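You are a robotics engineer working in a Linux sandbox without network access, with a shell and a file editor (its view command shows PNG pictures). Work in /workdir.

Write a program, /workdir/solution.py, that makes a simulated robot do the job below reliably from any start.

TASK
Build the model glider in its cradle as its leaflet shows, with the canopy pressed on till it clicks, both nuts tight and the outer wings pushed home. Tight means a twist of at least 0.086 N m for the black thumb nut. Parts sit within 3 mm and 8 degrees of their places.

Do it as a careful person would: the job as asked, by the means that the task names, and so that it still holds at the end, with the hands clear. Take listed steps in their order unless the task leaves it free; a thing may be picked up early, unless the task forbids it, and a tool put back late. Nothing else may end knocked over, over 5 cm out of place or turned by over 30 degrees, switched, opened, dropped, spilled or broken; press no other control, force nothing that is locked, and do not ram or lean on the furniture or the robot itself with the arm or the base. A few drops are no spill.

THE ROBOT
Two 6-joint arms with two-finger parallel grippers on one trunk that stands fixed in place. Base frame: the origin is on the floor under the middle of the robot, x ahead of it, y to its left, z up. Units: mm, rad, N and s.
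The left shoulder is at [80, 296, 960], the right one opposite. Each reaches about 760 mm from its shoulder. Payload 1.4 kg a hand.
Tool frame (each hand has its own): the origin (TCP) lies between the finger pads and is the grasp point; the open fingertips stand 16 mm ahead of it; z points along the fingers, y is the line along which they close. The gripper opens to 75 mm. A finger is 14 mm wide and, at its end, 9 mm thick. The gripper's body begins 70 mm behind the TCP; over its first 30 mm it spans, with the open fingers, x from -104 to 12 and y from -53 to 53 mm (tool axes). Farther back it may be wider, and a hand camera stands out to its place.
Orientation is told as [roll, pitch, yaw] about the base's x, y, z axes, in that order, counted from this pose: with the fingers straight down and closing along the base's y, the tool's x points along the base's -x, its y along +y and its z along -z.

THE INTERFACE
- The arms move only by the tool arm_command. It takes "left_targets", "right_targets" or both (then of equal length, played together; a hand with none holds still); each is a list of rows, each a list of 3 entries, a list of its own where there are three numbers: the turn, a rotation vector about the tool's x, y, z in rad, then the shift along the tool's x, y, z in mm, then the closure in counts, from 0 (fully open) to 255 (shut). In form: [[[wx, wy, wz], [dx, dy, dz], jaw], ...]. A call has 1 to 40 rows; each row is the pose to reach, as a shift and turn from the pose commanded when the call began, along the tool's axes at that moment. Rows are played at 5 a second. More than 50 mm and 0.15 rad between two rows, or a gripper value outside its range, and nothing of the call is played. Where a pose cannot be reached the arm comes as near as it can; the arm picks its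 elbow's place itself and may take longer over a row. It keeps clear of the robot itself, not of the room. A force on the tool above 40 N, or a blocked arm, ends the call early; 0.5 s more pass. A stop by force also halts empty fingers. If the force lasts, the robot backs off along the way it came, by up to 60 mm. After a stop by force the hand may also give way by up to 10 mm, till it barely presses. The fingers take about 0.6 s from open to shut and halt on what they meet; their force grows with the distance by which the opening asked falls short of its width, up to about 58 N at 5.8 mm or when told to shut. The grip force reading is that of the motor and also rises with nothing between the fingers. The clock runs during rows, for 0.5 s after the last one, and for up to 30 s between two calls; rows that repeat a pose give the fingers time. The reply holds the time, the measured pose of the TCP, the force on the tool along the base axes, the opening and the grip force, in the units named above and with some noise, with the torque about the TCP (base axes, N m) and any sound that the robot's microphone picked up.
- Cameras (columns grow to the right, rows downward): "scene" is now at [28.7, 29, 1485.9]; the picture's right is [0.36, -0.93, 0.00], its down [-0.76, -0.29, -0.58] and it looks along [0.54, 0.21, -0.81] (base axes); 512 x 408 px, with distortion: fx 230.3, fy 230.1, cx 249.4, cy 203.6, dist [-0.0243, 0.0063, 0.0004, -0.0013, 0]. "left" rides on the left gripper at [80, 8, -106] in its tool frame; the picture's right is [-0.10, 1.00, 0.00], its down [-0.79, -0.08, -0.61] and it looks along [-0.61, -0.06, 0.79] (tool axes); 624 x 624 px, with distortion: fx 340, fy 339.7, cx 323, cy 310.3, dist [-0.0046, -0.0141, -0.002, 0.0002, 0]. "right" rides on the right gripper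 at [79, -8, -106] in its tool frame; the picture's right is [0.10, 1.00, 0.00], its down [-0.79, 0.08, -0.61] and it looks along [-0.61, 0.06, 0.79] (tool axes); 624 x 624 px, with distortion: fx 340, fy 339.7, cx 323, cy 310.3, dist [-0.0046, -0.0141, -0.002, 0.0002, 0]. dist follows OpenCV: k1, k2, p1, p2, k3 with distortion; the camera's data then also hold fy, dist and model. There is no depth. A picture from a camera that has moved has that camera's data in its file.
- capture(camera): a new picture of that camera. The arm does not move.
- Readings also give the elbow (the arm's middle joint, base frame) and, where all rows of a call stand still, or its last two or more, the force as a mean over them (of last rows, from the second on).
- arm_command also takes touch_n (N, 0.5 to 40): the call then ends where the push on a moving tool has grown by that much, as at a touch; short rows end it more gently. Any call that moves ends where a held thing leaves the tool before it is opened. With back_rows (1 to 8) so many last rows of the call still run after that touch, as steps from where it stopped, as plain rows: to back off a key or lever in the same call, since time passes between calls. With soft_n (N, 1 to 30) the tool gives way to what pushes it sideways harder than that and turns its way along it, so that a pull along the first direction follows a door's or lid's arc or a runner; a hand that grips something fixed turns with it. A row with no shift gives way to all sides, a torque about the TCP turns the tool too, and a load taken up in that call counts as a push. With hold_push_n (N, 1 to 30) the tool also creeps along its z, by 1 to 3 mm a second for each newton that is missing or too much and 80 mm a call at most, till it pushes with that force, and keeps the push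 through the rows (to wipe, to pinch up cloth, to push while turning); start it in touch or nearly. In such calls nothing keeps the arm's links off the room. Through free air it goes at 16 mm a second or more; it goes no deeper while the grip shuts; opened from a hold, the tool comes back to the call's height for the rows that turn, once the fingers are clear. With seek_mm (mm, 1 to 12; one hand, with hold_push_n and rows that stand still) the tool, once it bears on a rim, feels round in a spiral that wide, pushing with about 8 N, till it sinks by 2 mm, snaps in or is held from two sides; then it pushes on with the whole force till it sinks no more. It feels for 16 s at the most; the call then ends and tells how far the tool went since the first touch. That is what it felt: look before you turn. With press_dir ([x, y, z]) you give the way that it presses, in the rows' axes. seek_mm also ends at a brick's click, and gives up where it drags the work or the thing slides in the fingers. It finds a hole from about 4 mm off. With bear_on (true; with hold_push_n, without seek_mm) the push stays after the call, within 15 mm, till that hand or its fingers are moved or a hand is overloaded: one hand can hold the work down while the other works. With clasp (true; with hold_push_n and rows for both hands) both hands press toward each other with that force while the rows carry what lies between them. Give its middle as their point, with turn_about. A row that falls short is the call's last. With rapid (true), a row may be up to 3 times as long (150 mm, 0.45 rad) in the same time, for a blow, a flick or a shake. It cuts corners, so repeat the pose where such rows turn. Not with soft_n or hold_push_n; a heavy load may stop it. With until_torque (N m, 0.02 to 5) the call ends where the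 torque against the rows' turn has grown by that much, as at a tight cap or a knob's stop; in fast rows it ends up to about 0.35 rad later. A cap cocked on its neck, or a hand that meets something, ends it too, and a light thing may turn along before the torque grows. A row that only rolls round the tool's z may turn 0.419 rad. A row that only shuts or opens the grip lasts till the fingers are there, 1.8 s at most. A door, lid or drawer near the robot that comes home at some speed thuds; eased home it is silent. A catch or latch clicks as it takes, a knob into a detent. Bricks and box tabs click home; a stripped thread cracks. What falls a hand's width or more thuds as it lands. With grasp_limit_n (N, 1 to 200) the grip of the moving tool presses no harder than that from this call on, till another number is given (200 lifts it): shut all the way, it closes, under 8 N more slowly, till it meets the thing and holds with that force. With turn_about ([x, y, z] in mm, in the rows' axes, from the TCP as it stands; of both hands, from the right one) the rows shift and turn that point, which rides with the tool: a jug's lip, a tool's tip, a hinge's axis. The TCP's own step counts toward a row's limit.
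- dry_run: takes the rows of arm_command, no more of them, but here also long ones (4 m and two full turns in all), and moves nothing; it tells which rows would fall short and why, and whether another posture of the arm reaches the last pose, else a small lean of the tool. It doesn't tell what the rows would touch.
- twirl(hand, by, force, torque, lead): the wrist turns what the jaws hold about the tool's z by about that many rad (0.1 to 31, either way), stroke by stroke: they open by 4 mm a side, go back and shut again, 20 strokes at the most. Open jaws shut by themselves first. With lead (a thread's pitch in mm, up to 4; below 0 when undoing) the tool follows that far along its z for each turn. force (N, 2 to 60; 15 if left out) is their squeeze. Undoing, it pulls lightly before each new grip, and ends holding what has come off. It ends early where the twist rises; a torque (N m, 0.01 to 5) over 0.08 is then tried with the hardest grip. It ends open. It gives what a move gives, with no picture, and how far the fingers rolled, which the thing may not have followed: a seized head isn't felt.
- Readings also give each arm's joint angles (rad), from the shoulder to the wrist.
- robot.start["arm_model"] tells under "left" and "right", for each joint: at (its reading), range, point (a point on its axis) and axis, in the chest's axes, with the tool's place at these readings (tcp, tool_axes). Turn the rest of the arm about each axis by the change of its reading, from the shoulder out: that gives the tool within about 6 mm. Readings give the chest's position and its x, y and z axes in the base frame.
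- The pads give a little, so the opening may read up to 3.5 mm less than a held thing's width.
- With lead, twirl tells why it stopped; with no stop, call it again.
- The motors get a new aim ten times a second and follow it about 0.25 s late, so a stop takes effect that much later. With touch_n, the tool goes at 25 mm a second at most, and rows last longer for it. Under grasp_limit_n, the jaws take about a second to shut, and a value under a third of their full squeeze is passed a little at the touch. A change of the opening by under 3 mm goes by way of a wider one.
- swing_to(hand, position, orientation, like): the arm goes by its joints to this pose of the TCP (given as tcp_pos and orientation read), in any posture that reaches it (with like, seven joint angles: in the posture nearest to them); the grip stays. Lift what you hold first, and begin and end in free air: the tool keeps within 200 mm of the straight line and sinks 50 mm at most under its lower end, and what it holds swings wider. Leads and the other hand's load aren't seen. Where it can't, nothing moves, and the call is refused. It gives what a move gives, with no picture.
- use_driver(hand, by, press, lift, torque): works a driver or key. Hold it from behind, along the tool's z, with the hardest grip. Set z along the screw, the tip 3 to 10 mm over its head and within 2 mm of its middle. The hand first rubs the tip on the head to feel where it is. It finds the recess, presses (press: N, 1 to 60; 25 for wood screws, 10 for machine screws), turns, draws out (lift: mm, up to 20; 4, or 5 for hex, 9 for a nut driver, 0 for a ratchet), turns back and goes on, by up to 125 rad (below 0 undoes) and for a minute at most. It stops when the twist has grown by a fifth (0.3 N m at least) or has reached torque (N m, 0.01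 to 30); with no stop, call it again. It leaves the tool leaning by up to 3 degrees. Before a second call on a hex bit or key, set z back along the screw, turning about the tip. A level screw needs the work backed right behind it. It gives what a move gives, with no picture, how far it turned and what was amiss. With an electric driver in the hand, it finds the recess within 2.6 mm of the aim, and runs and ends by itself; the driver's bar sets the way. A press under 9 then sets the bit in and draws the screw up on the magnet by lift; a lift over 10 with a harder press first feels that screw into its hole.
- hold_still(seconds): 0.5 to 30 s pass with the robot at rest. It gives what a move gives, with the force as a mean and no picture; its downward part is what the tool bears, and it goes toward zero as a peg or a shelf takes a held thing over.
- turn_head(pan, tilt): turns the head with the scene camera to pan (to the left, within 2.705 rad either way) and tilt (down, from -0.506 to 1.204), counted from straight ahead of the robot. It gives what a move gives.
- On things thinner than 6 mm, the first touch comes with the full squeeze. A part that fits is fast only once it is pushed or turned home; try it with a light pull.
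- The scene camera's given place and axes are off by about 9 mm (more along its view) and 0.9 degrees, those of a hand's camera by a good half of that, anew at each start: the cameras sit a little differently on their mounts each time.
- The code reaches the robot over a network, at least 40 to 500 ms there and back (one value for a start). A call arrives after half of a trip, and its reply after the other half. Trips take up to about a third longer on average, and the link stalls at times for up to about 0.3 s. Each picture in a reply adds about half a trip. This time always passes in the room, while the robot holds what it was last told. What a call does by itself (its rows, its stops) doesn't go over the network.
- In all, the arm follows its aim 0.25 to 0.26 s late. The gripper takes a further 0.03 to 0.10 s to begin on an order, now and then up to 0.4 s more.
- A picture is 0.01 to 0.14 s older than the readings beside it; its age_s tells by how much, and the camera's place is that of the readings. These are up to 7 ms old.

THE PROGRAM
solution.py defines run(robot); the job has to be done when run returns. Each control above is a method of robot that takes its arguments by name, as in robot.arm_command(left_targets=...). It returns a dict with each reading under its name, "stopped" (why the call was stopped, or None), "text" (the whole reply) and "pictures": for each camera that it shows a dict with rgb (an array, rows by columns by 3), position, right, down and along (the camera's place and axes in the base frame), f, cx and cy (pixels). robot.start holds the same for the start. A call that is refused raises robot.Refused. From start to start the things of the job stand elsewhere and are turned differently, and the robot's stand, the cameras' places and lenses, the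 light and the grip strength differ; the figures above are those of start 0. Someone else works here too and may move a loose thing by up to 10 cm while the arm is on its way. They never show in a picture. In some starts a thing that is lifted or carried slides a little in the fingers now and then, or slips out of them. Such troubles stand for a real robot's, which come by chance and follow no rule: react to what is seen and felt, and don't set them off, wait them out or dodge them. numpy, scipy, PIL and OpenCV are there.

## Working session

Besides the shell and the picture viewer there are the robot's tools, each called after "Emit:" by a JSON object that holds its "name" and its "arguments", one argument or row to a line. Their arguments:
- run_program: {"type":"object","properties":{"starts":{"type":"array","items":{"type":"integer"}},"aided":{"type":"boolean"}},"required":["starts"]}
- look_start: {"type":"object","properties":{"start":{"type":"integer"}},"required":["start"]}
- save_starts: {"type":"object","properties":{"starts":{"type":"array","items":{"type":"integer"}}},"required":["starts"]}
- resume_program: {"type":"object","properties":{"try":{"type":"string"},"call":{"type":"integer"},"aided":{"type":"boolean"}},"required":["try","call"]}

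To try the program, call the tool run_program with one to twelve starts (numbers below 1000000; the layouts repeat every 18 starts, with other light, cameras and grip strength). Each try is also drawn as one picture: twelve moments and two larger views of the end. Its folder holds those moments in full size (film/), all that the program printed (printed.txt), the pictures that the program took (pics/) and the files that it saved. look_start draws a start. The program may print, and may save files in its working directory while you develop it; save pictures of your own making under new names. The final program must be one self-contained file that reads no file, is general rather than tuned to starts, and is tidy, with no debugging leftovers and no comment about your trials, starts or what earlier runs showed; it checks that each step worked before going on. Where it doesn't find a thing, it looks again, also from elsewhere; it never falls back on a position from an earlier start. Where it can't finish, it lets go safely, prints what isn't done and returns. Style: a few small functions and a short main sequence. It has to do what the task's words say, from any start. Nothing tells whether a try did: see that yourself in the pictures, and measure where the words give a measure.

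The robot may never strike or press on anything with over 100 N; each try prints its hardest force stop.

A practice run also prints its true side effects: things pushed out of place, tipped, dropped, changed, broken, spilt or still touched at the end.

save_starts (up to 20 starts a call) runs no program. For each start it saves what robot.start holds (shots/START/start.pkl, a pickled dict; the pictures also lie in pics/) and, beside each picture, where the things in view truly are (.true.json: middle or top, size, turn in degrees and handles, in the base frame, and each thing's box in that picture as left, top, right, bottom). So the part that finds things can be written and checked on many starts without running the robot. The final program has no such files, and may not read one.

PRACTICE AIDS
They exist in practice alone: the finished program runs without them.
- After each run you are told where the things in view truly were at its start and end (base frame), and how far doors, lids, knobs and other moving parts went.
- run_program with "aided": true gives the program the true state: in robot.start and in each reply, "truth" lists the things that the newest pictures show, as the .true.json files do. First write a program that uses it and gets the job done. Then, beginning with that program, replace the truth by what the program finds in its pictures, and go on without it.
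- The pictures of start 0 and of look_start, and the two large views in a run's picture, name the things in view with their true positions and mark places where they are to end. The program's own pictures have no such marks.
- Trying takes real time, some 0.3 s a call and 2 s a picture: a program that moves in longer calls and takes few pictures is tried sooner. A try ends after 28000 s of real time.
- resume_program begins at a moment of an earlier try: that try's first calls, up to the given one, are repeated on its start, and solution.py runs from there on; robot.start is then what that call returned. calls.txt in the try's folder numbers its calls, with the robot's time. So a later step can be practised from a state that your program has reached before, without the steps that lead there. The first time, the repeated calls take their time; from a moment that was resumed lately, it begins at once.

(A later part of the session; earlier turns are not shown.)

```bash
cd /workdir; cat src/60_skills.py src/70_main.py; cat dev/x5.py dev/harness.py dev/sum.sh
```

```text
# ---------------------------------------------------------------- checking by sight

def refit(bench, thing, picture, sigma, least, pivot=None):
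    """Fits the thing to the picture, if that bears out at least this share of its outline. Returns the share, or else 0."""
    before = thing.pose
    support = fit([picture], thing, sigma, bench.things, pivot)
    show(bench, thing, [picture], before, support)  #dev
    if support < least:
        thing.put(before, thing.parent)
    return support * (support >= least)


def fit_loose(bench, part, picture, shift, turn):
    """Notes just where a loose part lies, if the picture shows it about where it was."""
    holders = [part.holder] if part.on_holder else []
    for holder in holders:
        holder.put(holder.pose, part)
    part.place, slant = part.lying, 0.3 if part.rest is part.upright else 2
    pivot = pose(part.middle, rz(heading(part.pose @ inv(part.rest))))
    found = refit(bench, part, picture, spread((shift, shift, 1.5), (slant, slant, turn)), 0.45, pivot)
    for holder in holders:
        holder.put(holder.pose, None)
    return found


def check_loose(bench, arm, part, shift, turn):
    """Notes just where a loose part lies, as this arm sees it. False if the arm had to go elsewhere to see it."""
    if fit_loose(bench, part, arm.look(), shift, turn):
        return True
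    here, others = arm.joints, bench.obstacles(part)
    views = [view for view in bench.views(arm, part.middle, 230) if not is_hidden(part.middle, arm.tool(view) @ arm.mount, others)]
    for view in views[:5:4]:
        bench.travel(arm, view)
        if fit_loose(bench, part, arm.look(), 4, 4):
            bench.travel(arm, here)
            return False
        if bench.spot(arm.picture, part):
            raise Trouble(f'the {part.name} has been moved')
    part.forget()
    raise Trouble(f'the {part.name} is not where it was')


def chain(body):
    """The body and all that it sits on, from the bottom up."""
    return chain(body.parent) + [body] if body else []


def check_body(bench, body, picture, near):
    """Notes just where the body stands, and what it sits on, as this arm sees them around a point."""
    base, *parts = chain(body)
    for thing in (base, *parts):
        thing.place = thing.anchor
    refit(bench, base, picture, spread(1.8, 0.3), 0.3, pose(near))
    for part in parts:
        roll = 2.5 if part is not body and body.name == 'wing centre' else 0.6
        refit(bench, part, picture, spread((0.5, 0.5, 0.3), (roll, 0.15, 50 / part.shape.radius)), 0.35, part.pose)


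def check_held(bench, arm, picture):
    """Notes just how the part sits in the fingers. False if the picture does not show it there."""
    part, pivot = arm.load, arm.pose @ pose((0, 0, 10))
    part.place = part.anchor
    support, likely = refit(bench, part, picture, spread((1.2, 0.5, 1), (1.2, 1.5, 1)), 0.45, pivot), part.place
    part.place = part.anchor
    if support < 0.8 and refit(bench, part, picture, spread((5, 0.7, 4), (2, 8, 2)), max(support + 0.15, 0.55), pivot):
        part.anchor, support = part.place, 1
    else:
        part.place = likely
    picture.cover([part])
    return support > 0


def is_seated(bench, arm, part, seat):
    """Looks, if need be from several sides, whether the part sits at its seat."""
    for view in [None, *bench.views(arm, apply(part.body.pose @ seat, part.shape.middle), 240)[:9:4]]:
        if view is not None:
            bench.travel(arm, view)
        part.parent, part.place, picture = part.body, seat, arm.look()
        check_body(bench, part.body, picture, part.middle)
        seen = refit(bench, part, picture, spread(0.6 + 2.5 * abs(part.way), 1.5), 0.45)
        offset = to_step(inv(seat) @ part.place)
        say('SEATED?', part.name, '%.2f' % seen, fmt(offset * (1, 1, 1, 57, 57, 57)), loud=True)  #dev
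        if seen and norm(offset[:3]) < 2.2 and norm(offset[3:]) < 0.07:
            part.place = part.anchor = seat @ pose(turn=rz(offset[5]))
            return True
    return False


# ---------------------------------------------------------------- taking and placing

DOWNWARD = np.array([0.0, 0, -1])


def lift(arm):
    start = arm.pose
    for height in (8, 30):
        arm.line_to(raised(start, height), 6)
        note('lift', arm, raised(start, height))  #dev


def grasp(bench, part, arm, grip):
    """Shuts the fingers on the part where it lies."""
    bench.travel(arm, arm.solve(raised(part.lying @ grip.tool, 50)))
    in_view = check_loose(bench, arm, part, 4, 4)
    arm.open_to(grip.width + ROOM + 4)
    arm.poise(raised(part.pose @ grip.tool, 18), DOWNWARD, 1.5, 2)
    if in_view and not check_loose(bench, arm, part, 1.5, 1.5):
        arm.poise(raised(part.pose @ grip.tool, 18), DOWNWARD, 1.5, 2)
    arm.open_to(grip.width + ROOM)
    arm.poise(part.pose @ grip.tool, DOWNWARD, 0.7, 4)
    arm.open_to(0)
    note('shut %.1f' % grip.width, arm, part.pose @ grip.tool)  #dev
    if not -5 < arm.width - grip.width < 2:
        part.forget()
        raise Trouble(f'the fingers missed the {part.name}')
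    off_centre = apply(inv(arm.pose), (part.pose @ grip.tool)[:3, 3])[1]
    part.origin = part.lying
    part.put(pose(-off_centre * arm.pose[:3, 1]) @ part.pose, arm)
    arm.load, part.anchor = part, part.place


def take(bench, part, arm, grip):
    grasp(bench, part, arm, grip)
    lift(arm)
    if not check_held(bench, arm, arm.look()):
        raise Trouble(f'the {part.name} does not sit in the fingers as it should')


def outlook(bench, arm, tool, body, near):
    """The joints, for the tool somewhere above that pose, from which the camera sees the most of the body around a point."""
    points = np.vstack([apply(thing.pose, thing.shape.points[thing.shape.colour != '']) for thing in chain(body)])
    weights, picture, views = np.exp(-0.5 * (norm(points - near, axis=1) / 40) ** 2), copy(arm.picture), []
    for shift in product((0, -35, 35, -70, 70), (0, -35, 35, -70, 70), (25, 55, 85)):
        picture.camera = pose(shift) @ tool @ arm.mount
        views.append((norm(shift) / 300 - np.average(picture.shows(points), weights=weights), shift))
    for _, shift in sorted(views):
        joints = arm.solve(pose(shift) @ tool)
        if leeway(joints) > 0.04 and bench.clearance(arm, joints) > 10:
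            say('outlook', shift, '%.2f' % _)  #dev
            return joints
    return arm.solve(raised(tool, 25))


def bring(bench, arm, socket):
    """Brings the held part, by sight, to just before its socket."""
    near = socket.pose[:3, 3]
    bench.travel(arm, outlook(bench, arm, socket.tool(arm, socket.depth + 12), socket.body, near))
    check_held(bench, arm, arm.look())
    check_body(bench, socket.body, arm.picture, near)
    bench.travel(arm, arm.solve(raised(socket.tool(arm, socket.depth + 12), 25)))
    arm.line_to(socket.tool(arm, socket.depth + 12))


def let_go(arm, body):
    if arm.load:
        arm.load.put(arm.load.pose, body)
        arm.play([arm.joints])
    arm.load = None
    arm.open_to(arm.width + 3 + ROOM)
    note('open', arm)  #dev
    lift(arm)
    arm.open_to(75)


def watch(bench, arm, socket, footing):
    """Looks at the held part and at its socket, whose base stands about at this footing. Returns how far the part has yet to go in, and how it is off to the side."""
    base = chain(socket.body)[0]
    base.place = footing
    check_held(bench, arm, arm.look())
    refit(bench, base, arm.picture, spread(0.9, 0.05), 0.5, socket.pose)
    offset = (arm.load.pose - socket.pose)[:3, 3]
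    return -offset @ socket.inward, offset - socket.inward * (offset @ socket.inward)


def insert(bench, arm, socket):
    """Feeds the held part into its socket and pushes it home. Where it sticks, it is stirred in ever wider rings,
    the widest along the camera's line of sight. False if it does not go in."""
    sideways = unit(np.cross(socket.inward, socket.pose[:3, 3] - arm.picture.eye))
    axes, footing = np.array([0.85 * sideways, 1.2 * np.cross(sideways, socket.inward)]), chain(socket.body)[0].place
    centre = socket.tool(arm, socket.depth + 7)
    arm.stir(centre, axes)
    trim, least, stalls = pose((centre - arm.pose)[:3, 3]), np.inf, 0
    note('trim', arm, centre)  #dev
    while stalls < 7:
        left, aside = watch(bench, arm, socket, footing)
        least, stalls = (left, 0) if left < least - 1.2 else (least, stalls + 1)
        inside, home = left < socket.depth - 4, left < min(2.5, socket.depth / 2)
        say('PECK', arm.load.name, fmt(aside), 'st', stalls, 'left %.1f' % left, loud=True)  #dev
        if home and stalls > 1:
            return True
        push = np.interp(stalls, (0, 1), (4.5, arm.load.push)) if home else 4.5 if inside else 3.5 + 0.2 * stalls
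        centre = socket.tool(arm, left - push, inside * aside)
        arm.stir(trim @ centre, axes * (1.2 + 0.7 * stalls * (not home)))
        note('stir', arm, centre)  #dev
    arm.line_to(socket.tool(arm, socket.depth + 8, inside * aside), 5)
    lift(arm)
    return False


def put_in(bench, arm, socket):
    """Puts the held part into the socket."""
    for _ in range(3):
        bring(bench, arm, socket)
        if insert(bench, arm, socket):
            return
    raise Trouble(f'the {arm.load.name} does not go in')


def set_down(bench, arm, where):
    """Sets the held part down, on the table or on its holder."""
    part = arm.load
    if part.name == 'fin':
        slot = min((pose(), pose(SPARE_SLOT)), key=lambda slot: separation(part.holder.pose @ slot, where))
        part.holder.anchor = part.holder.place
        put_in(bench, arm, Socket(part.holder, slot, part.depth, DOWNWARD))
    else:
        bench.travel(arm, arm.solve(raised(where @ inv(part.place), 35)))
        check_held(bench, arm, arm.look())
        arm.poise(raised(where @ inv(part.place), 3), DOWNWARD, 0.8)
        arm.line_to(raised(where @ inv(part.place), -0.7))
    let_go(arm, None)
    check_loose(bench, arm, part, 2, 2)


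def nudge(bench, part, arm, grip, goal):
    """Slides a holder a little way, by the part that stands in it."""
    shift = (goal - part.pose)[:3, 3] * (1, 1, 0)
    grasp(bench, part, arm, grip)
    part.holder.put(part.holder.pose, part)
    for tool in [pose(share * shift) @ arm.pose for share in np.linspace(0, 1, 5)[1:]]:
        arm.line_to(tool)
    part.holder.put(part.holder.pose, None)
    let_go(arm, None)
    check_loose(bench, arm, part, 2, 3)


def swing(arm, arc, end):
    """Turns the open hand round a nut, to that pose of the arc."""
    start = np.argmin([separation(tool, arm.pose) for tool in arc])
    arm.play([arm.solve(raised(arc[k], 2)) for k in (*range(start, end, 3 if end > start else -3), end, end)], 110)
    if separation(arm.pose, raised(arc[end], 0.5), 30) > 1.5:
        arm.line_to(raised(arc[end], 0.5))


def tighten(bench, nut):
    """Turns the nut down its stud, stroke by stroke, until it has thrice withstood a good twist."""
    arm, stroke = plan_strokes(bench, nut)
    tight = raised(nut.seat, -THREAD)
    easiest = leeway(arm.solve_roughly(raised(nut.goal @ stroke, 40))).argmax()
    bench.travel(arm, arm.solve(raised(nut.goal @ stroke[easiest], 35)))
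    check_body(bench, nut.body, arm.look(), nut.goal[:3, 3])
    arc = nut.body.pose @ tight @ stroke
    say('stroke', arm.name, len(stroke), fmt(to_step(stroke[0])), loud=True)  #dev
    arm.open_to(28)
    arm.poise(raised(arc[easiest], 2), DOWNWARD, 1, 2)
    turned, stops = 0, 0
    while stops < 3:
        swing(arm, arc, 0)
        arm.open_to(0)
        note('shut', arm, arc[0])  #dev
        if turned > 10 * 2 * np.pi or not 14 < arm.width < 19:
            raise Trouble(f'the {nut.name} does not come tight')
        before, path = arm.pose, [arm.solve(raised(tool, -2)) for tool in (*arc[1:], arc[-1])]
        ran_on = arm.play(path, 17, until_torque=0.25) if stops else arm.play(path, until_torque=0.15)
        angle = heading(before @ inv(arm.pose))
        turned, stops = turned + angle, 0 if ran_on else 1 if angle > 0.6 else stops + 1
        note('turned %.2f %d' % (turned / 6.283, stops), arm, arc[-1])  #dev
        arm.open_to(27)
    say('turned %.2f' % (turned / 6.283), loud=True)  #dev
    swing(arm, arc, easiest)
    let_go(arm, None)
    if not is_seated(bench, arm, nut, tight):
        raise Trouble(f'the {nut.name} is not down on its seat')
# ---------------------------------------------------------------- the job

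def shift_to_reach(bench, part):
    """Sets the part down elsewhere, if it cannot go to its seat well from where it lies."""
    plan = plan_stopover(bench, part)
    if plan: say('STOPOVER', part.name, plan.arm.name, '%.1f' % plan.cost, fmt(to_step(plan.goal), 1), loud=True)  #dev
    if plan and part.name == 'fin' and separation(plan.goal, part.pose) < 40:
        nudge(bench, part, plan.arm, plan.grip, plan.goal)
    elif plan:
        take(bench, part, plan.arm, plan.grip)
        part.rest = part.upright
        set_down(bench, plan.arm, plan.goal)


def find_near_seat(bench, arm, part):
    """Notes where a part has come to lie that is not at its seat, if the last picture shows it nearby."""
    if refit(bench, part, arm.picture, spread(5, 6), 0.55):
        part.put(part.pose, None)
        part.rest = part.pose
    else:
        part.forget()


def mount(bench, part):
    """Puts the part on the glider, and checks that it sits."""
    for last in (False, True):
        plan = best_plan(bench.arms, part, part.lying, part.goal, part.entry, bench.obstacles(part))
        if plan:
            break
        if last:
            raise Trouble(f'neither arm can bring the {part.name} to its seat')
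        shift_to_reach(bench, part)
    say('PLAN', part.name, plan.arm.name, '%.1f' % plan.cost, fmt(to_step(plan.grip.tool @ pose(turn=DOWN)) * (1, 1, 1, 57, 57, 57), 0), loud=True)  #dev
    arm, seat = plan.arm, part.seat @ pose(turn=rz(heading(inv(part.goal) @ plan.goal)))
    take(bench, part, arm, plan.grip)
    arm.clicked = False
    put_in(bench, arm, Socket(part.body, seat, part.depth, part.way))
    let_go(arm, part.body)
    if not is_seated(bench, arm, part, seat):
        find_near_seat(bench, arm, part)
        raise Trouble(f'the {part.name} is not at its seat')


def free_hands(bench):
    """Puts back what a hand still holds, and takes the hands off the work."""
    for arm in bench.arms:
        if arm.width < 1.5:
            arm.lose_load()
        if arm.load:
            lift(arm)
            set_down(bench, arm, arm.load.origin)
        elif arm.jaw:
            let_go(arm, None)


def persist(step, bench, part, tries=5):
    """Does a step. After a trouble, frees the hands, looks for the part and tries anew."""
    for _ in range(tries):
        try:
            free_hands(bench)
            if part.place is None:
                bench.survey([part])
            return step(bench, part)
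        except Trouble as trouble:
            say('TROUBLE', part.name, trouble, loud=True)  #dev
    raise Trouble(f'gave up on the {part.name}')


def get_ready(bench):
    bench.find_cradle()
    for arm in bench.arms:
        arm.renew_aim()
    for arm in bench.arms:
        bench.calibrate(arm)
    bench.survey(list(bench.parts.values()))
def experiment(bench):
    if not STATE:
        get_ready(bench); snapshot(bench, 'surveyed')
    def attempt(step, part):
        try: persist(step, bench, part, 3)
        except Trouble as t:
            say('SKIP', step.__name__, part.name, t, loud=True)
            if part.name == 'fuselage': raise
            for arm in bench.arms:
                if arm.load: raise
    for name in ('battery', 'weight', 'canopy', 'wing nut', 'tail nut', 'pod', 'fin'):
        if bench.parts[name].parent is None: attempt(shift_to_reach, bench.parts[name])
    for part in bench.parts.values():
        if part.parent or (isinstance(part.body, Part) and part.body.parent is None): continue
        attempt(mount, part)
        if 'nut' in part.name and part.parent: attempt(tighten, part)
        snapshot(bench, part.name)
    for arm in bench.arms: bench.travel(arm, bench.parking(arm))
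# ---- development harness (appended by dev/build.py)
import pickle, traceback, time, base64
LOG, TEXT, PICS, CALLS = [], [], [], [0]; cv2.setNumThreads(1)
def fmt(v, n=1): return '[' + ' '.join('%.*f' % (n, x) for x in v) + ']'
def say(*a, loud=False):
    s = '%d ' % CALLS[0] + ' '.join(map(str, a)); TEXT.append(s)
    if loud: TEXT[-1] += ' !!'
    if 'END' in s or 'Traceback' in s: print(s)
def note(tag, arm, goal=None):
    s = ''
    if goal is not None:
        s = 'err %s rot %s' % (fmt(arm.pose[:3, 3] - goal[:3, 3]), fmt(np.degrees(Rotation.from_matrix(arm.pose[:3, :3] @ goal[:3, :3].T).as_rotvec())))
    say(tag, arm.name[0], 'z%.1f' % arm.pose[2, 3], s, 'lag', fmt((forward(arm.aim) - forward(arm.joints))[:3, 3]), 'F', fmt(arm.force, 0), 'T', fmt(arm.torque, 2), 'dj', fmt((arm.aim - arm.joints) * 1000, 0), 'w%.1f' % arm.width)
def show(bench, thing, pictures, before, support):
    p = pictures[-1]; now = thing.pose; c = thing.shape.middle
    say('FIT', thing.name, 'q%.2f' % support, 'at', fmt(now[:3, 3]), fmt(np.degrees(Rotation.from_matrix(now[:3, :3]).as_rotvec())), 'moved', fmt(apply(now, c) - apply(before, c)), fmt(np.degrees(Rotation.from_matrix(now[:3, :3] @ before[:3, :3].T).as_rotvec())))
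    scene = [t for t in bench.things if t.name != thing.name] + [thing]
    uv = [trace(p, t, scene)[1] for t in scene if t.rides_on(thing)]
    PICS.append(dict(call=p.shot['call'], at=CALLS[0], name=thing.name, uv=np.vstack(uv).astype('f4'), q=support, camera=p.camera, pose=now, before=before, joints=getattr(p, 'joints', None), free=np.packbits(p.free), scene={t.name: t.pose for t in scene}))
class Recorder:
    def __init__(s, robot): s.r, s.start, s.Refused = robot, robot.start, robot.Refused
    def __getattr__(s, name):
        def call(**kw):
            rep = getattr(s.r, name)(**kw); CALLS[0] += 1
            for p in rep.get('pictures', {}).values(): p['call'] = CALLS[0]
            LOG.append(dict(n=CALLS[0], name=name, kw=kw, rep={k: v for k, v in rep.items() if k not in ('pictures', 'arm_model')}, pics={c: {k: v for k, v in p.items() if k != 'rgb'} for c, p in rep.get('pictures', {}).items()}))
            odd = [l for l in rep['text'].split('\n') if not re.match(r'time|left_|right_|chest|head pan|taken|(left|right) joints allow|truth', l)]
            if odd or rep.get('stopped'): say('  >>', name, rep.get('stopped'), '|', ' '.join(odd)[:400])
            return rep
        return call
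def snapshot(bench, tag):
    things = {t.name: (t.place, t.parent.name if t.parent else None) for t in bench.things}
    arms = {a.name: {k: v for k, v in vars(a).items() if isinstance(v, (np.ndarray, int, float)) or k == 'sightings'} for a in bench.arms}
    pickle.dump(dict(things=things, arms=arms, call=CALLS[0]), open('state_%s.pkl' % tag.replace(' ', '_'), 'wb')); say('STATE', tag, 't=%.0f cpu=%.0f' % (time.time() - T0, time.process_time())); flush()
def restore(robot, state):
    start = robot.start
    robot.start = dict(BLANK); bench = Bench(robot); robot.start = start
    every = {t.name: t for t in [bench.cradle, *bench.arms, *bench.parts.values(), *[p.holder for p in bench.parts.values() if p.holder]]}
    for a in bench.arms:
        vars(a).update(state['arms'][a.name])
        for side, finger in a.fingers.items(): finger.place = pose((0, side * a.width / 2, 0))
    for n, (place, parent) in state['things'].items():
        every[n].place, every[n].parent = place, every.get(parent)
        if parent in ('left', 'right'): every[parent].load = every[n]
    bench.fixtures = fixtures(bench.cradle); CALLS[0] = state['call']
    return bench
BLANK = {h + k: v for h in ('left', 'right') for k, v in (('_orientation', [0, 0, 0]), ('_tcp_pos', [350, 0, 980]), ('_width', 75), ('_ft_torque', [0, 0, 0]), ('_wrist_force', [0, 0, 0]))}
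BLANK['text'] = ''
BLANK['pictures'] = {h: dict(position=[0, 0, 0], right=[1, 0, 0], down=[0, 1, 0], along=[0, 0, 1]) for h in ('left', 'right')}
def run(robot):
    global T0
    T0 = time.time(); robot = Recorder(robot)
    for p in robot.start.get('pictures', {}).values(): p['call'] = 0
    try:
        experiment(restore(robot, pickle.loads(base64.b64decode(STATE))) if STATE else Bench(robot))
    except Exception:
        say(traceback.format_exc()[-900:], loud=True)
    finally:
        say('END t=%.0f cpu=%.0f' % (time.time() - T0, time.process_time()), loud=True); flush(); pickle.dump(dict(log=LOG, fits=PICS), open('log.pkl', 'wb'))
def flush(): open('notes.txt', 'w').write('\n'.join(TEXT) + '\n')
#!/bin/bash
# summary of a run's notes
for d in "$@"; do echo "=== $d"; grep -E '!!|heard' runs/${d/_/_start}/notes.txt | grep -v STATE | sed 's/ !!//; s/   >> arm_command None |//' | python3 -c "
import sys,re
out=[];pk=None
for l in sys.stdin:
    l=l.strip()[:130]
    m=re.match(r'(\d+) PECK .*left (\S+)',l)
    if m:
        if pk is None: out.append(m[1]+' pecks'); pk=1
        out[-1]+=' '+m[2]; continue
    pk=None
    m=re.match(r'(\d+) SEATED\? .*? (\d\.\d\d) \[(.*)\]',l)
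    if m:
        v=list(map(float,m[3].split())); l='%s seat q%s '%(m[1],m[2])+('[%s]'%m[3] if max(map(abs,v))>1.0 else '')
    out.append(l)
print(' | '.join(out))
"; done
```

```bash
cd /workdir; cat src/00_head.py src/10_geometry.py; cat src/30_vision.py
```

```text
"""Builds the model glider in its cradle, in the order of its leaflet. Units: mm, rad, N."""
import re
from collections import namedtuple
from copy import copy
from itertools import pairwise, product

import cv2
import numpy as np
from numpy.lib.stride_tricks import sliding_window_view
from numpy.linalg import norm
from scipy.ndimage import maximum_filter1d
from scipy.optimize import least_squares
from scipy.spatial import ConvexHull
from scipy.spatial.transform import Rotation

TABLE = 740.0
WORKSPACE = (160, 740), (-520, 620)
# ---------------------------------------------------------------- geometry

def rx(a):
    return np.array([[1, 0, 0], [0, np.cos(a), -np.sin(a)], [0, np.sin(a), np.cos(a)]])


def ry(a):
    return np.array([[np.cos(a), 0, np.sin(a)], [0, 1, 0], [-np.sin(a), 0, np.cos(a)]])


def rz(a):
    return np.array([[np.cos(a), -np.sin(a), 0], [np.sin(a), np.cos(a), 0], [0, 0, 1]])


def pose(position=(0, 0, 0), turn=np.eye(3)):
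    matrix = np.eye(4)
    matrix[:3, :3], matrix[:3, 3] = turn, position
    return matrix


def inv(matrix):
    return pose(-matrix[:3, :3].T @ matrix[:3, 3], matrix[:3, :3].T)


def apply(matrix, points):
    return np.asarray(points, float) @ matrix[:3, :3].T + matrix[:3, 3]


def from_step(step):
    """The pose that a shift and a rotation vector stand for."""
    return pose(step[:3], Rotation.from_rotvec(step[3:6]).as_matrix())


def to_step(matrix):
    return np.r_[matrix[:3, 3], Rotation.from_matrix(matrix[:3, :3]).as_rotvec()]


def heading(matrix):
    return np.arctan2(matrix[1, 0] - matrix[0, 1], matrix[0, 0] + matrix[1, 1])


def raised(matrix, height):
    return pose((0, 0, height)) @ matrix


def unit(vectors):
    return vectors / (norm(vectors, axis=-1, keepdims=True) + 1e-9)


def spread(shift, turn):
    """Standard deviations of a pose, from mm and degrees."""
    return np.r_[np.ones(3) * shift, np.ones(3) * np.radians(turn)]


class Shape:
    """Convex solids (colour, corners) and flat marks (colour, outline, normal), sampled along their edges and faces.
    A solid without a colour is known only roughly: it hides and hinders, but its edges are not looked for."""

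    def __init__(self, solids, marks=()):
        self.solids, self.marks = solids, marks
        self.corners = np.vstack([item[1] for item in (*solids, *marks)])
        self.low, self.high = self.corners.min(0), self.corners.max(0)
        self.middle = (self.low + self.high) / 2
        self.radius = norm(self.corners - self.middle, axis=1).max()
        hulls = [ConvexHull(corners) for _, corners in solids]
        planes = [np.unique(hull.equations.round(4), axis=0) for hull in hulls]
        self.planes, self.first = np.vstack(planes), np.cumsum([0] + [len(p) for p in planes[:-1]])
        self.sample_edges(hulls)
        self.sample_faces(hulls)
        self.probes = np.vstack([self.corners, self.points[::max(2, len(self.points) // 350)], self.skin[:200]])

    def sample_edges(self, hulls):
        edges, base = [], 0
        for (colour, corners), hull in zip(self.solids, hulls):
            for i, k in np.argwhere(hull.neighbors > np.arange(len(hull.neighbors))[:, None]):
                one, other = hull.equations[[i, hull.neighbors[i, k]], :3]
                if one @ other < 0.9999:
                    edges.append((*(base + np.delete(hull.simplices[i], k)), one, other, one + other, one @ other < 0.6, colour))
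            base += len(corners)
        for colour, corners, normal in self.marks:
            for k, corner in enumerate(corners):
                inward = corners.mean(0) - corner
                edges.append((base + k, base + (k + 1) % len(corners), normal, normal, inward, True, colour))
            base += len(corners)
        start, end, *traits = map(np.array, zip(*edges))
        length = norm(self.corners[end] - self.corners[start], axis=1)
        count = np.maximum(1, np.round(length / np.clip(self.radius / 30, 0.7, 2))).astype(int)
        self.start, self.end, self.length = (np.repeat(v, count) for v in (start, end, length / count))
        self.normal1, self.normal2, self.outward, self.sharp, self.colour = (np.repeat(v, count, axis=0) for v in traits)
        self.share = np.concatenate([(np.arange(n) + 0.5) / n for n in count])[:, None]
        self.points = self.corners[self.start] * (1 - self.share) + self.corners[self.end] * self.share
        self.along = unit(self.corners[self.end] - self.corners[self.start])

    def sample_faces(self, hulls, count=500):
        random = np.random.default_rng(0)
        faces = np.vstack([hull.points[hull.simplices] for hull in hulls])
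        area = norm(np.cross(faces[:, 1] - faces[:, 0], faces[:, 2] - faces[:, 0]), axis=1)
        chosen = random.choice(len(faces), count, p=area / area.sum())
        self.skin = np.einsum('nk,nkd->nd', random.dirichlet((1, 1, 1), count), faces[chosen])
        self.skin_normal = np.vstack([hull.equations[:, :3] for hull in hulls])[chosen]
        self.skin_colour = np.repeat([colour for colour, _ in self.solids], [len(h.simplices) for h in hulls])[chosen]

    def distance(self, points):
        """A lower bound of each point's distance from the solids, negative inside."""
        return np.maximum.reduceat(points @ self.planes[:, :3].T + self.planes[:, 3], self.first, axis=1).min(1)

    def gap(self, points, most):
        """How near the points come to the solids, if nearer than the most."""
        near = points[((points > self.low - most) & (points < self.high + most)).all(1)]
        return min(self.distance(near).min(), most) if len(near) else most

    def hides(self, points, eye, grow):
        """Which points the solids, grown by so much, hide from the eye."""
        ray = eye - points
        nearest = np.clip(((self.middle - points) * ray).sum(1) / (ray * ray).sum(1), 0, 1)
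        near = norm(points + nearest[:, None] * ray - self.middle, axis=1) < self.radius + 3
        room = grow - points[near] @ self.planes[:, :3].T - self.planes[:, 3]
        rate = ray[near] @ self.planes[:, :3].T + 1e-9
        enter = np.maximum.reduceat(np.where(rate < 0, room / rate, 0), self.first, axis=1)
        leave = np.minimum.reduceat(np.where(rate > 0, room / rate, 1), self.first, axis=1)
        near[near] = (np.maximum(enter, 0) < leave).any(1)
        return near

    def outline(self, eye):
        """The edge samples that show from the eye, and which of them lie on the silhouette."""
        one, other = (((eye - self.points) * normal).sum(1) for normal in (self.normal1, self.normal2))
        shown = np.flatnonzero(np.where(self.sharp, np.maximum(one, other) > 0, one * other < 0) & (self.colour != ''))
        shown = shown[~self.hides(self.points[shown], eye, -0.15)]
        return shown, (one * other < 0)[shown]


class Thing:
    """A rigid body. Its place is given in its parent's frame, or in the base frame if it has none.
    Its anchor is the place that each new look at it starts from."""

    def __init__(self, name, shape, place=None, parent=None):
        self.name, self.shape, self.place, self.parent, self.anchor = name, shape, place, parent, place

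    @property
    def pose(self):
        return self.parent.pose @ self.place if self.parent else self.place

    @property
    def middle(self):
        return apply(self.pose, self.shape.middle)

    def put(self, where, parent):
        self.parent, self.place = parent, from_step(to_step(inv(parent.pose) @ where if parent else where))

    def rides_on(self, other):
        return self is other or (self.parent is not None and self.parent.rides_on(other))
# ---------------------------------------------------------------- vision

class Picture:
    """A picture with its camera's pose, its colours balanced on the green mat."""

    def __init__(self, shot, camera):
        self.camera, self.maps = camera, {}
        self.matrix = np.array([[shot['f'], 0, shot['cx']], [0, shot['fy'], shot['cy']], [0, 0, 1]])
        self.dist = np.array(shot['dist'], float)
        self.rgb = shot['rgb'].astype('f4')
        hue, saturation, value = cv2.split(cv2.cvtColor(self.rgb, cv2.COLOR_RGB2HSV))
        mat = (abs(hue - 145) < 30) & (abs(saturation - 0.37) < 0.17) & (value > 40)
        gain = COLOURS['mat'][0] / np.median(self.rgb[mat], axis=0) if mat.mean() > 0.02 else np.ones(3)
        self.tint, self.light = tint_and_light(cv2.GaussianBlur(self.rgb, (0, 0), 0.6) * gain.astype('f4'))
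        self.free = np.pad(np.ones(np.array(mat.shape) - 12, 'u1'), 6)

    @property
    def eye(self):
        return self.camera[:3, 3]

    def cover(self, things):
        """Leaves out the part of the picture that these things take up."""
        for thing in things:
            for _, corners in thing.shape.solids[:1 if thing.name in ('left', 'right') else None]:
                outline = cv2.convexHull(self.project(apply(thing.pose, corners)).clip(-3000, 3000).round().astype('i4'))
                cv2.fillConvexPoly(self.free, outline, 0)
                cv2.polylines(self.free, [outline], True, 0, 6)

    def project(self, points):
        local = (points - self.eye) @ self.camera[:3, :3]
        x, y = (local[..., k] / np.maximum(local[..., 2], 1e-3) for k in (0, 1))
        k1, k2, p1, p2, _ = self.dist
        r2 = np.minimum(x * x + y * y, 2.5)
        radial = 1 + k1 * r2 + k2 * r2 * r2
        u, v = x * radial + 2 * p1 * x * y + p2 * (r2 + 2 * x * x), y * radial + p1 * (r2 + 2 * y * y) + 2 * p2 * x * y
        return np.stack([u, v], -1) * np.diag(self.matrix)[:2] + self.matrix[:2, 2]

    def is_free(self, pixels):
        at = np.clip(pixels.round(), 0, np.array(self.free.shape[::-1]) - 1).astype(int)
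        return self.free[at[..., 1], at[..., 0]] > 0

    def shows(self, points, blockers=(), grow=0.4):
        shown = self.is_free(self.project(points))
        for thing in blockers:
            into = inv(thing.pose)
            shown[shown] = ~thing.shape.hides(apply(into, points[shown]), apply(into, self.eye), grow)
        return shown

    def likeness(self, colour):
        """For each pixel, from 0 to 1, how well it suits the colour."""
        if colour not in self.maps:
            rgb, tolerance, darkest, lightest = COLOURS[colour]
            off_tint = norm(self.tint - tint_and_light(np.array(rgb, 'f4'))[0], axis=-1) / tolerance
            off_light = (self.light - np.clip(self.light, np.log(darkest + 10), np.log(lightest + 10))) / 0.15
            self.maps[colour] = np.exp(-0.5 * (off_tint ** 2 + off_light ** 2)).astype('f4')
        return self.maps[colour]

    def suits(self, colours, pixels):
        """The likeness at rows of pixels, each row for its own colour."""
        result = np.zeros(pixels.shape[:2], 'f4')
        for colour in set(colours):
            result[colours == colour] = pick(self.likeness(colour), pixels[colours == colour])
        return result


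def camera_pose(shot):
    return pose(shot['position'], Rotation.from_matrix(np.c_[shot['right'], shot['down'], shot['along']]).as_matrix())


def tint_and_light(rgb):
    return (rgb + 12) / (rgb + 12).sum(-1, keepdims=True), np.log(rgb.max(-1) + 10)


def pick(image, pixels, kind=cv2.INTER_LINEAR):
    return cv2.remap(image, pixels.astype('f4'), None, kind, borderMode=cv2.BORDER_REPLICATE)


def trace(picture, thing, scene):
    """The thing's edge samples that the picture should show: points, pixels, outward normals in the picture,
    their shift per mm of the point's shift, lengths in pixels, colours, and which lie on the silhouette."""
    shape, where = thing.shape, thing.pose
    index, rim = shape.outline(apply(inv(where), picture.eye))
    points = apply(where, shape.points[index])
    shown = picture.shows(points, [other for other in scene if other is not thing])
    index, rim, points = index[shown], rim[shown], points[shown]
    pixels = picture.project(points)
    slope = np.stack([(picture.project(points + 0.01 * axis) - pixels) / 0.01 for axis in np.eye(3)], 2)
    along, outward = (np.einsum('nij,nj->ni', slope, v[index] @ where[:3, :3].T) for v in (shape.along, shape.outward))
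    normal = unit(along[:, ::-1] * (1, -1))
    normal *= np.where((normal * outward).sum(1) < 0, -1, 1)[:, None]
    length = norm(along, axis=1) * shape.length[index]
    return points, pixels, normal, np.einsum('ni,nij->nj', normal, slope), length, shape.colour[index], rim, index


def edge_profile(picture, pixels, normal, colours, reach):
    """Along each normal, in half pixels out to the reach: the picture's gradient, and from 0 to 1 how much it looks like that edge."""
    offsets = np.arange(-reach - 0.5, reach + 0.6, 0.5)
    line = pixels[:, None] + offsets[:, None] * normal[:, None]
    across = (normal[:, ::-1] * (1, -1))[:, None]
    rgb = sum(pick(picture.rgb, line + k * across, cv2.INTER_CUBIC) for k in (-1, 0, 1)) / 3
    gradient = norm(rgb[:, 2:] - rgb[:, :-2], axis=2)
    inside = picture.suits(colours, line[:, 1:-1] - 1.8 * normal[:, None])
    peak = gradient >= maximum_filter1d(gradient, 5, axis=1)
    strength = np.maximum(gradient - 3, 0)
    return gradient, peak * strength / (strength + 8) * (0.3 + 0.7 * inside)


def gather(pictures, things, scene, pivot, reach):
    """For all shown edge samples: their outward shift in pixels per step of the pivot, their weights and their profiles."""
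    rows = []
    for picture, thing in product(pictures, things):
        points, pixels, normal, slope, length, colours, rim, _ = trace(picture, thing, scene)
        if len(points):
            shift = np.c_[slope @ pivot[:3, :3], np.cross(points - pivot[:3, 3], slope) @ pivot[:3, :3], rim]
            rows.append((shift, np.minimum(length, 4), *edge_profile(picture, pixels, normal, colours, reach)))
    return [np.concatenate(column) for column in zip(*rows)]


def coarse_step(shift, weight, likely, sigma, reach):
    """The step that lays the most edge samples on likely edges, by an annealed random search."""
    random = np.random.default_rng(0)
    rows = random.choice(len(weight), 250, p=weight / weight.sum())
    shift, likely = shift[rows, :6], likely[rows]
    steps = random.normal(size=(3000, 6)) * sigma * random.uniform(0.3, 1.3, (3000, 1))
    for blur in np.geomspace(max(reach / 8, 1.2), 0.8, 5):
        near = np.exp(-0.5 * (np.arange(-6, 6.1, 0.5) / blur) ** 2)
        padded = np.pad(likely, ((0, 0), (13, 13)))
        table = (sliding_window_view(padded, len(near), axis=1) * near).max(2)
        at = np.clip(np.rint(2 * (steps @ shift.T + reach) + 1).astype(int), 0, table.shape[1] - 1)
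        score = 60 * table[np.arange(len(rows)), at].mean(1) - 0.5 * ((steps / sigma) ** 2).sum(1)
        best = steps[np.argsort(-score)[:60]]
        scatter = np.linalg.inv(6 * shift.T @ shift / len(rows) / blur ** 2 + np.diag(4 / sigma ** 2))
        steps = np.vstack([best, np.repeat(best, 16, 0) + random.normal(size=(960, 6)) @ np.linalg.cholesky(scatter).T])
    return best[0]


def nearest_edges(gradient, likely, reach):
    """For each profile, the offset of its likeliest edge near the middle, and how likely that is."""
    offsets = np.arange(-reach, reach + 0.1, 0.5)
    at = 1 + (likely * np.exp(-0.5 * (offsets / (0.55 * reach)) ** 2))[:, 1:-1].argmax(1)
    before, here, after = (gradient[np.arange(len(at)), at + k] for k in (-1, 0, 1))
    fraction = np.clip(0.25 * (before - after) / np.minimum(before + after - 2 * here, -1e-6), -0.25, 0.25)
    return offsets[at] + fraction, likely[np.arange(len(at)), at]


def fit(pictures, thing, sigma, scene, pivot=None):
    """Moves the thing, with all that rides on it, until its edges lie on those in the pictures. Sigma tells how far off
    it may be, along and about the pivot's axes. Returns the share of its outline that the pictures bear out."""
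    things = [other for other in scene if other.rides_on(thing)]
    pivot = pose(thing.middle, thing.pose[:3, :3]) if pivot is None else pivot
    grip, step = inv(pivot) @ thing.pose, np.zeros(7)
    prior = np.diag(np.r_[sigma, 0.25] ** -2.0)
    for stage, reach in enumerate((2, 0, 4, 3, 2.5, 2.5)):
        reach = reach or np.clip(np.ceil(2.5 * np.percentile(norm(shift[:, :6] * sigma, axis=1), 80)), 5, 40)
        rows = gather(pictures, things, scene, pivot @ from_step(step), reach)
        if not rows or rows[1].sum() < 25:
            return 0.0
        shift, weight, gradient, likely = rows
        if stage == 1:
            step[:6] = coarse_step(shift, weight, likely, sigma, reach)
        elif stage > 1:
            offset, sure = nearest_edges(gradient, likely, reach)
            offset, change = offset - shift[:, 6] * step[6], np.zeros(7)
            for _ in range(4):
                miss = offset - shift @ change
                trust = weight * sure / (1 + (miss / (reach / 4)) ** 2) ** 2 / (1 + weight.sum() / 1200)
                change = np.linalg.solve(shift.T * trust @ shift + prior, shift.T @ (trust * offset) - prior @ step)
            step += change
        thing.put(pivot @ from_step(step) @ grip, thing.parent)
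    return float(np.average(np.minimum(sure / 0.5, 1) * np.exp(-0.5 * (miss / 0.9) ** 2), weights=weight))


def colour_scores(picture, shape, poses):
    """For each pose, how well the faces' colours show within the outline and not just outside of it."""
    skin = np.flatnonzero((shape.skin_colour != '') & (shape.distance(shape.skin) > -0.2))[:110]
    edge = np.random.default_rng(0).choice(np.flatnonzero((shape.normal1 != shape.normal2).any(1) & (shape.colour != '')), 260)
    turns, shifts = poses[:, :3, :3], poses[:, None, :3, 3]
    view = unit(np.einsum('nji,nj->ni', turns, picture.eye - poses[:, :3, 3]) - shape.middle)
    margin = 2 + 2 * norm(picture.eye - poses[0, :3, 3]) / picture.matrix[0, 0]
    facing = np.maximum(shape.skin_normal[skin] @ view.T, 0)
    on_rim = (shape.normal1[edge] @ view.T) * (shape.normal2[edge] @ view.T) < 0
    inside, outside = (picture.project(points @ turns.transpose(0, 2, 1) + shifts).transpose(1, 0, 2)
                       for points in (shape.skin[skin], shape.points[edge] + margin * unit(shape.outward[edge])))
    within = np.where(picture.is_free(inside), picture.suits(shape.skin_colour[skin], inside), 0.3)
    beyond = np.where(picture.is_free(outside), picture.suits(shape.colour[edge], outside), 0.3)
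    return (within * facing).sum(0) / (facing.sum(0) + 1e-6) * (1 - (beyond * on_rim).sum(0) / (on_rim.sum(0) + 1e-6))


def level_poses(places, rest):
    """The resting pose, turned about the vertical and shifted, for rows of (x, y, heading)."""
    poses = np.tile(np.eye(4), (len(places), 1, 1))
    poses[:, :3, :3], poses[:, :2, 3] = Rotation.from_euler('z', places[:, 2:]).as_matrix(), places[:, :2]
    return poses @ rest


def guesses(picture, shape, rest, blockers, count=3):
    """The likeliest few poses of a shape that rests so somewhere on the table, judged by colours."""
    random, middle = np.random.default_rng(0), apply(rest, shape.middle)
    rest, pitch = pose(-middle * (1, 1, 0)) @ rest, np.clip(shape.radius / 5, 3, 12)
    grid = np.array(list(product(np.arange(*WORKSPACE[0], pitch), np.arange(*WORKSPACE[1], pitch), middle[2:])))
    grid = grid[picture.shows(grid)]
    size = int(np.clip(shape.radius * picture.matrix[0, 0] / (picture.eye[2] - TABLE) / 2, 1, 15))
    near_mat = cv2.dilate(picture.likeness('mat'), np.ones((4 * size + 9,) * 2))
    promise = cv2.blur(picture.likeness(max(COLOURS, key=list(shape.skin_colour).count)), (size, size)) * near_mat
    promise = promise[tuple(picture.project(grid).round().astype(int).T[::-1])] * picture.shows(grid, blockers, 3.0)
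    seeds = grid[np.argsort(-promise)[:min(500, (promise > 0.15).sum())], :2]
    if not len(seeds):
        return []
    places = np.c_[seeds[random.integers(len(seeds), size=3000)], random.uniform(-np.pi, np.pi, 3000)]
    scale = np.array([pitch, pitch, 0.25])
    for shrink in (1, 0.6, 0.35, 0.2, 0):
        scores = colour_scores(picture, shape, level_poses(places, rest))
        order = np.argsort(-scores)
        cells = np.floor(places[order] / (scale * (3, 3, 2) * max(shrink, 0.6)))
        best = order[np.sort(np.unique(cells, axis=0, return_index=True)[1])][:60]
        places = np.repeat(places[best], 12, 0)
        places[np.arange(len(places)) % 12 > 0] += random.normal(size=(11 * len(best), 3)) * scale * shrink
    found = []
    for where, score in zip(level_poses(places[::12], rest), scores[best]):
        if score > 0.2 and all(norm(apply(where, shape.corners) - apply(other, shape.corners), axis=1).max() > shape.radius for other in found):
            found.append(where)
    return found[:count]
```

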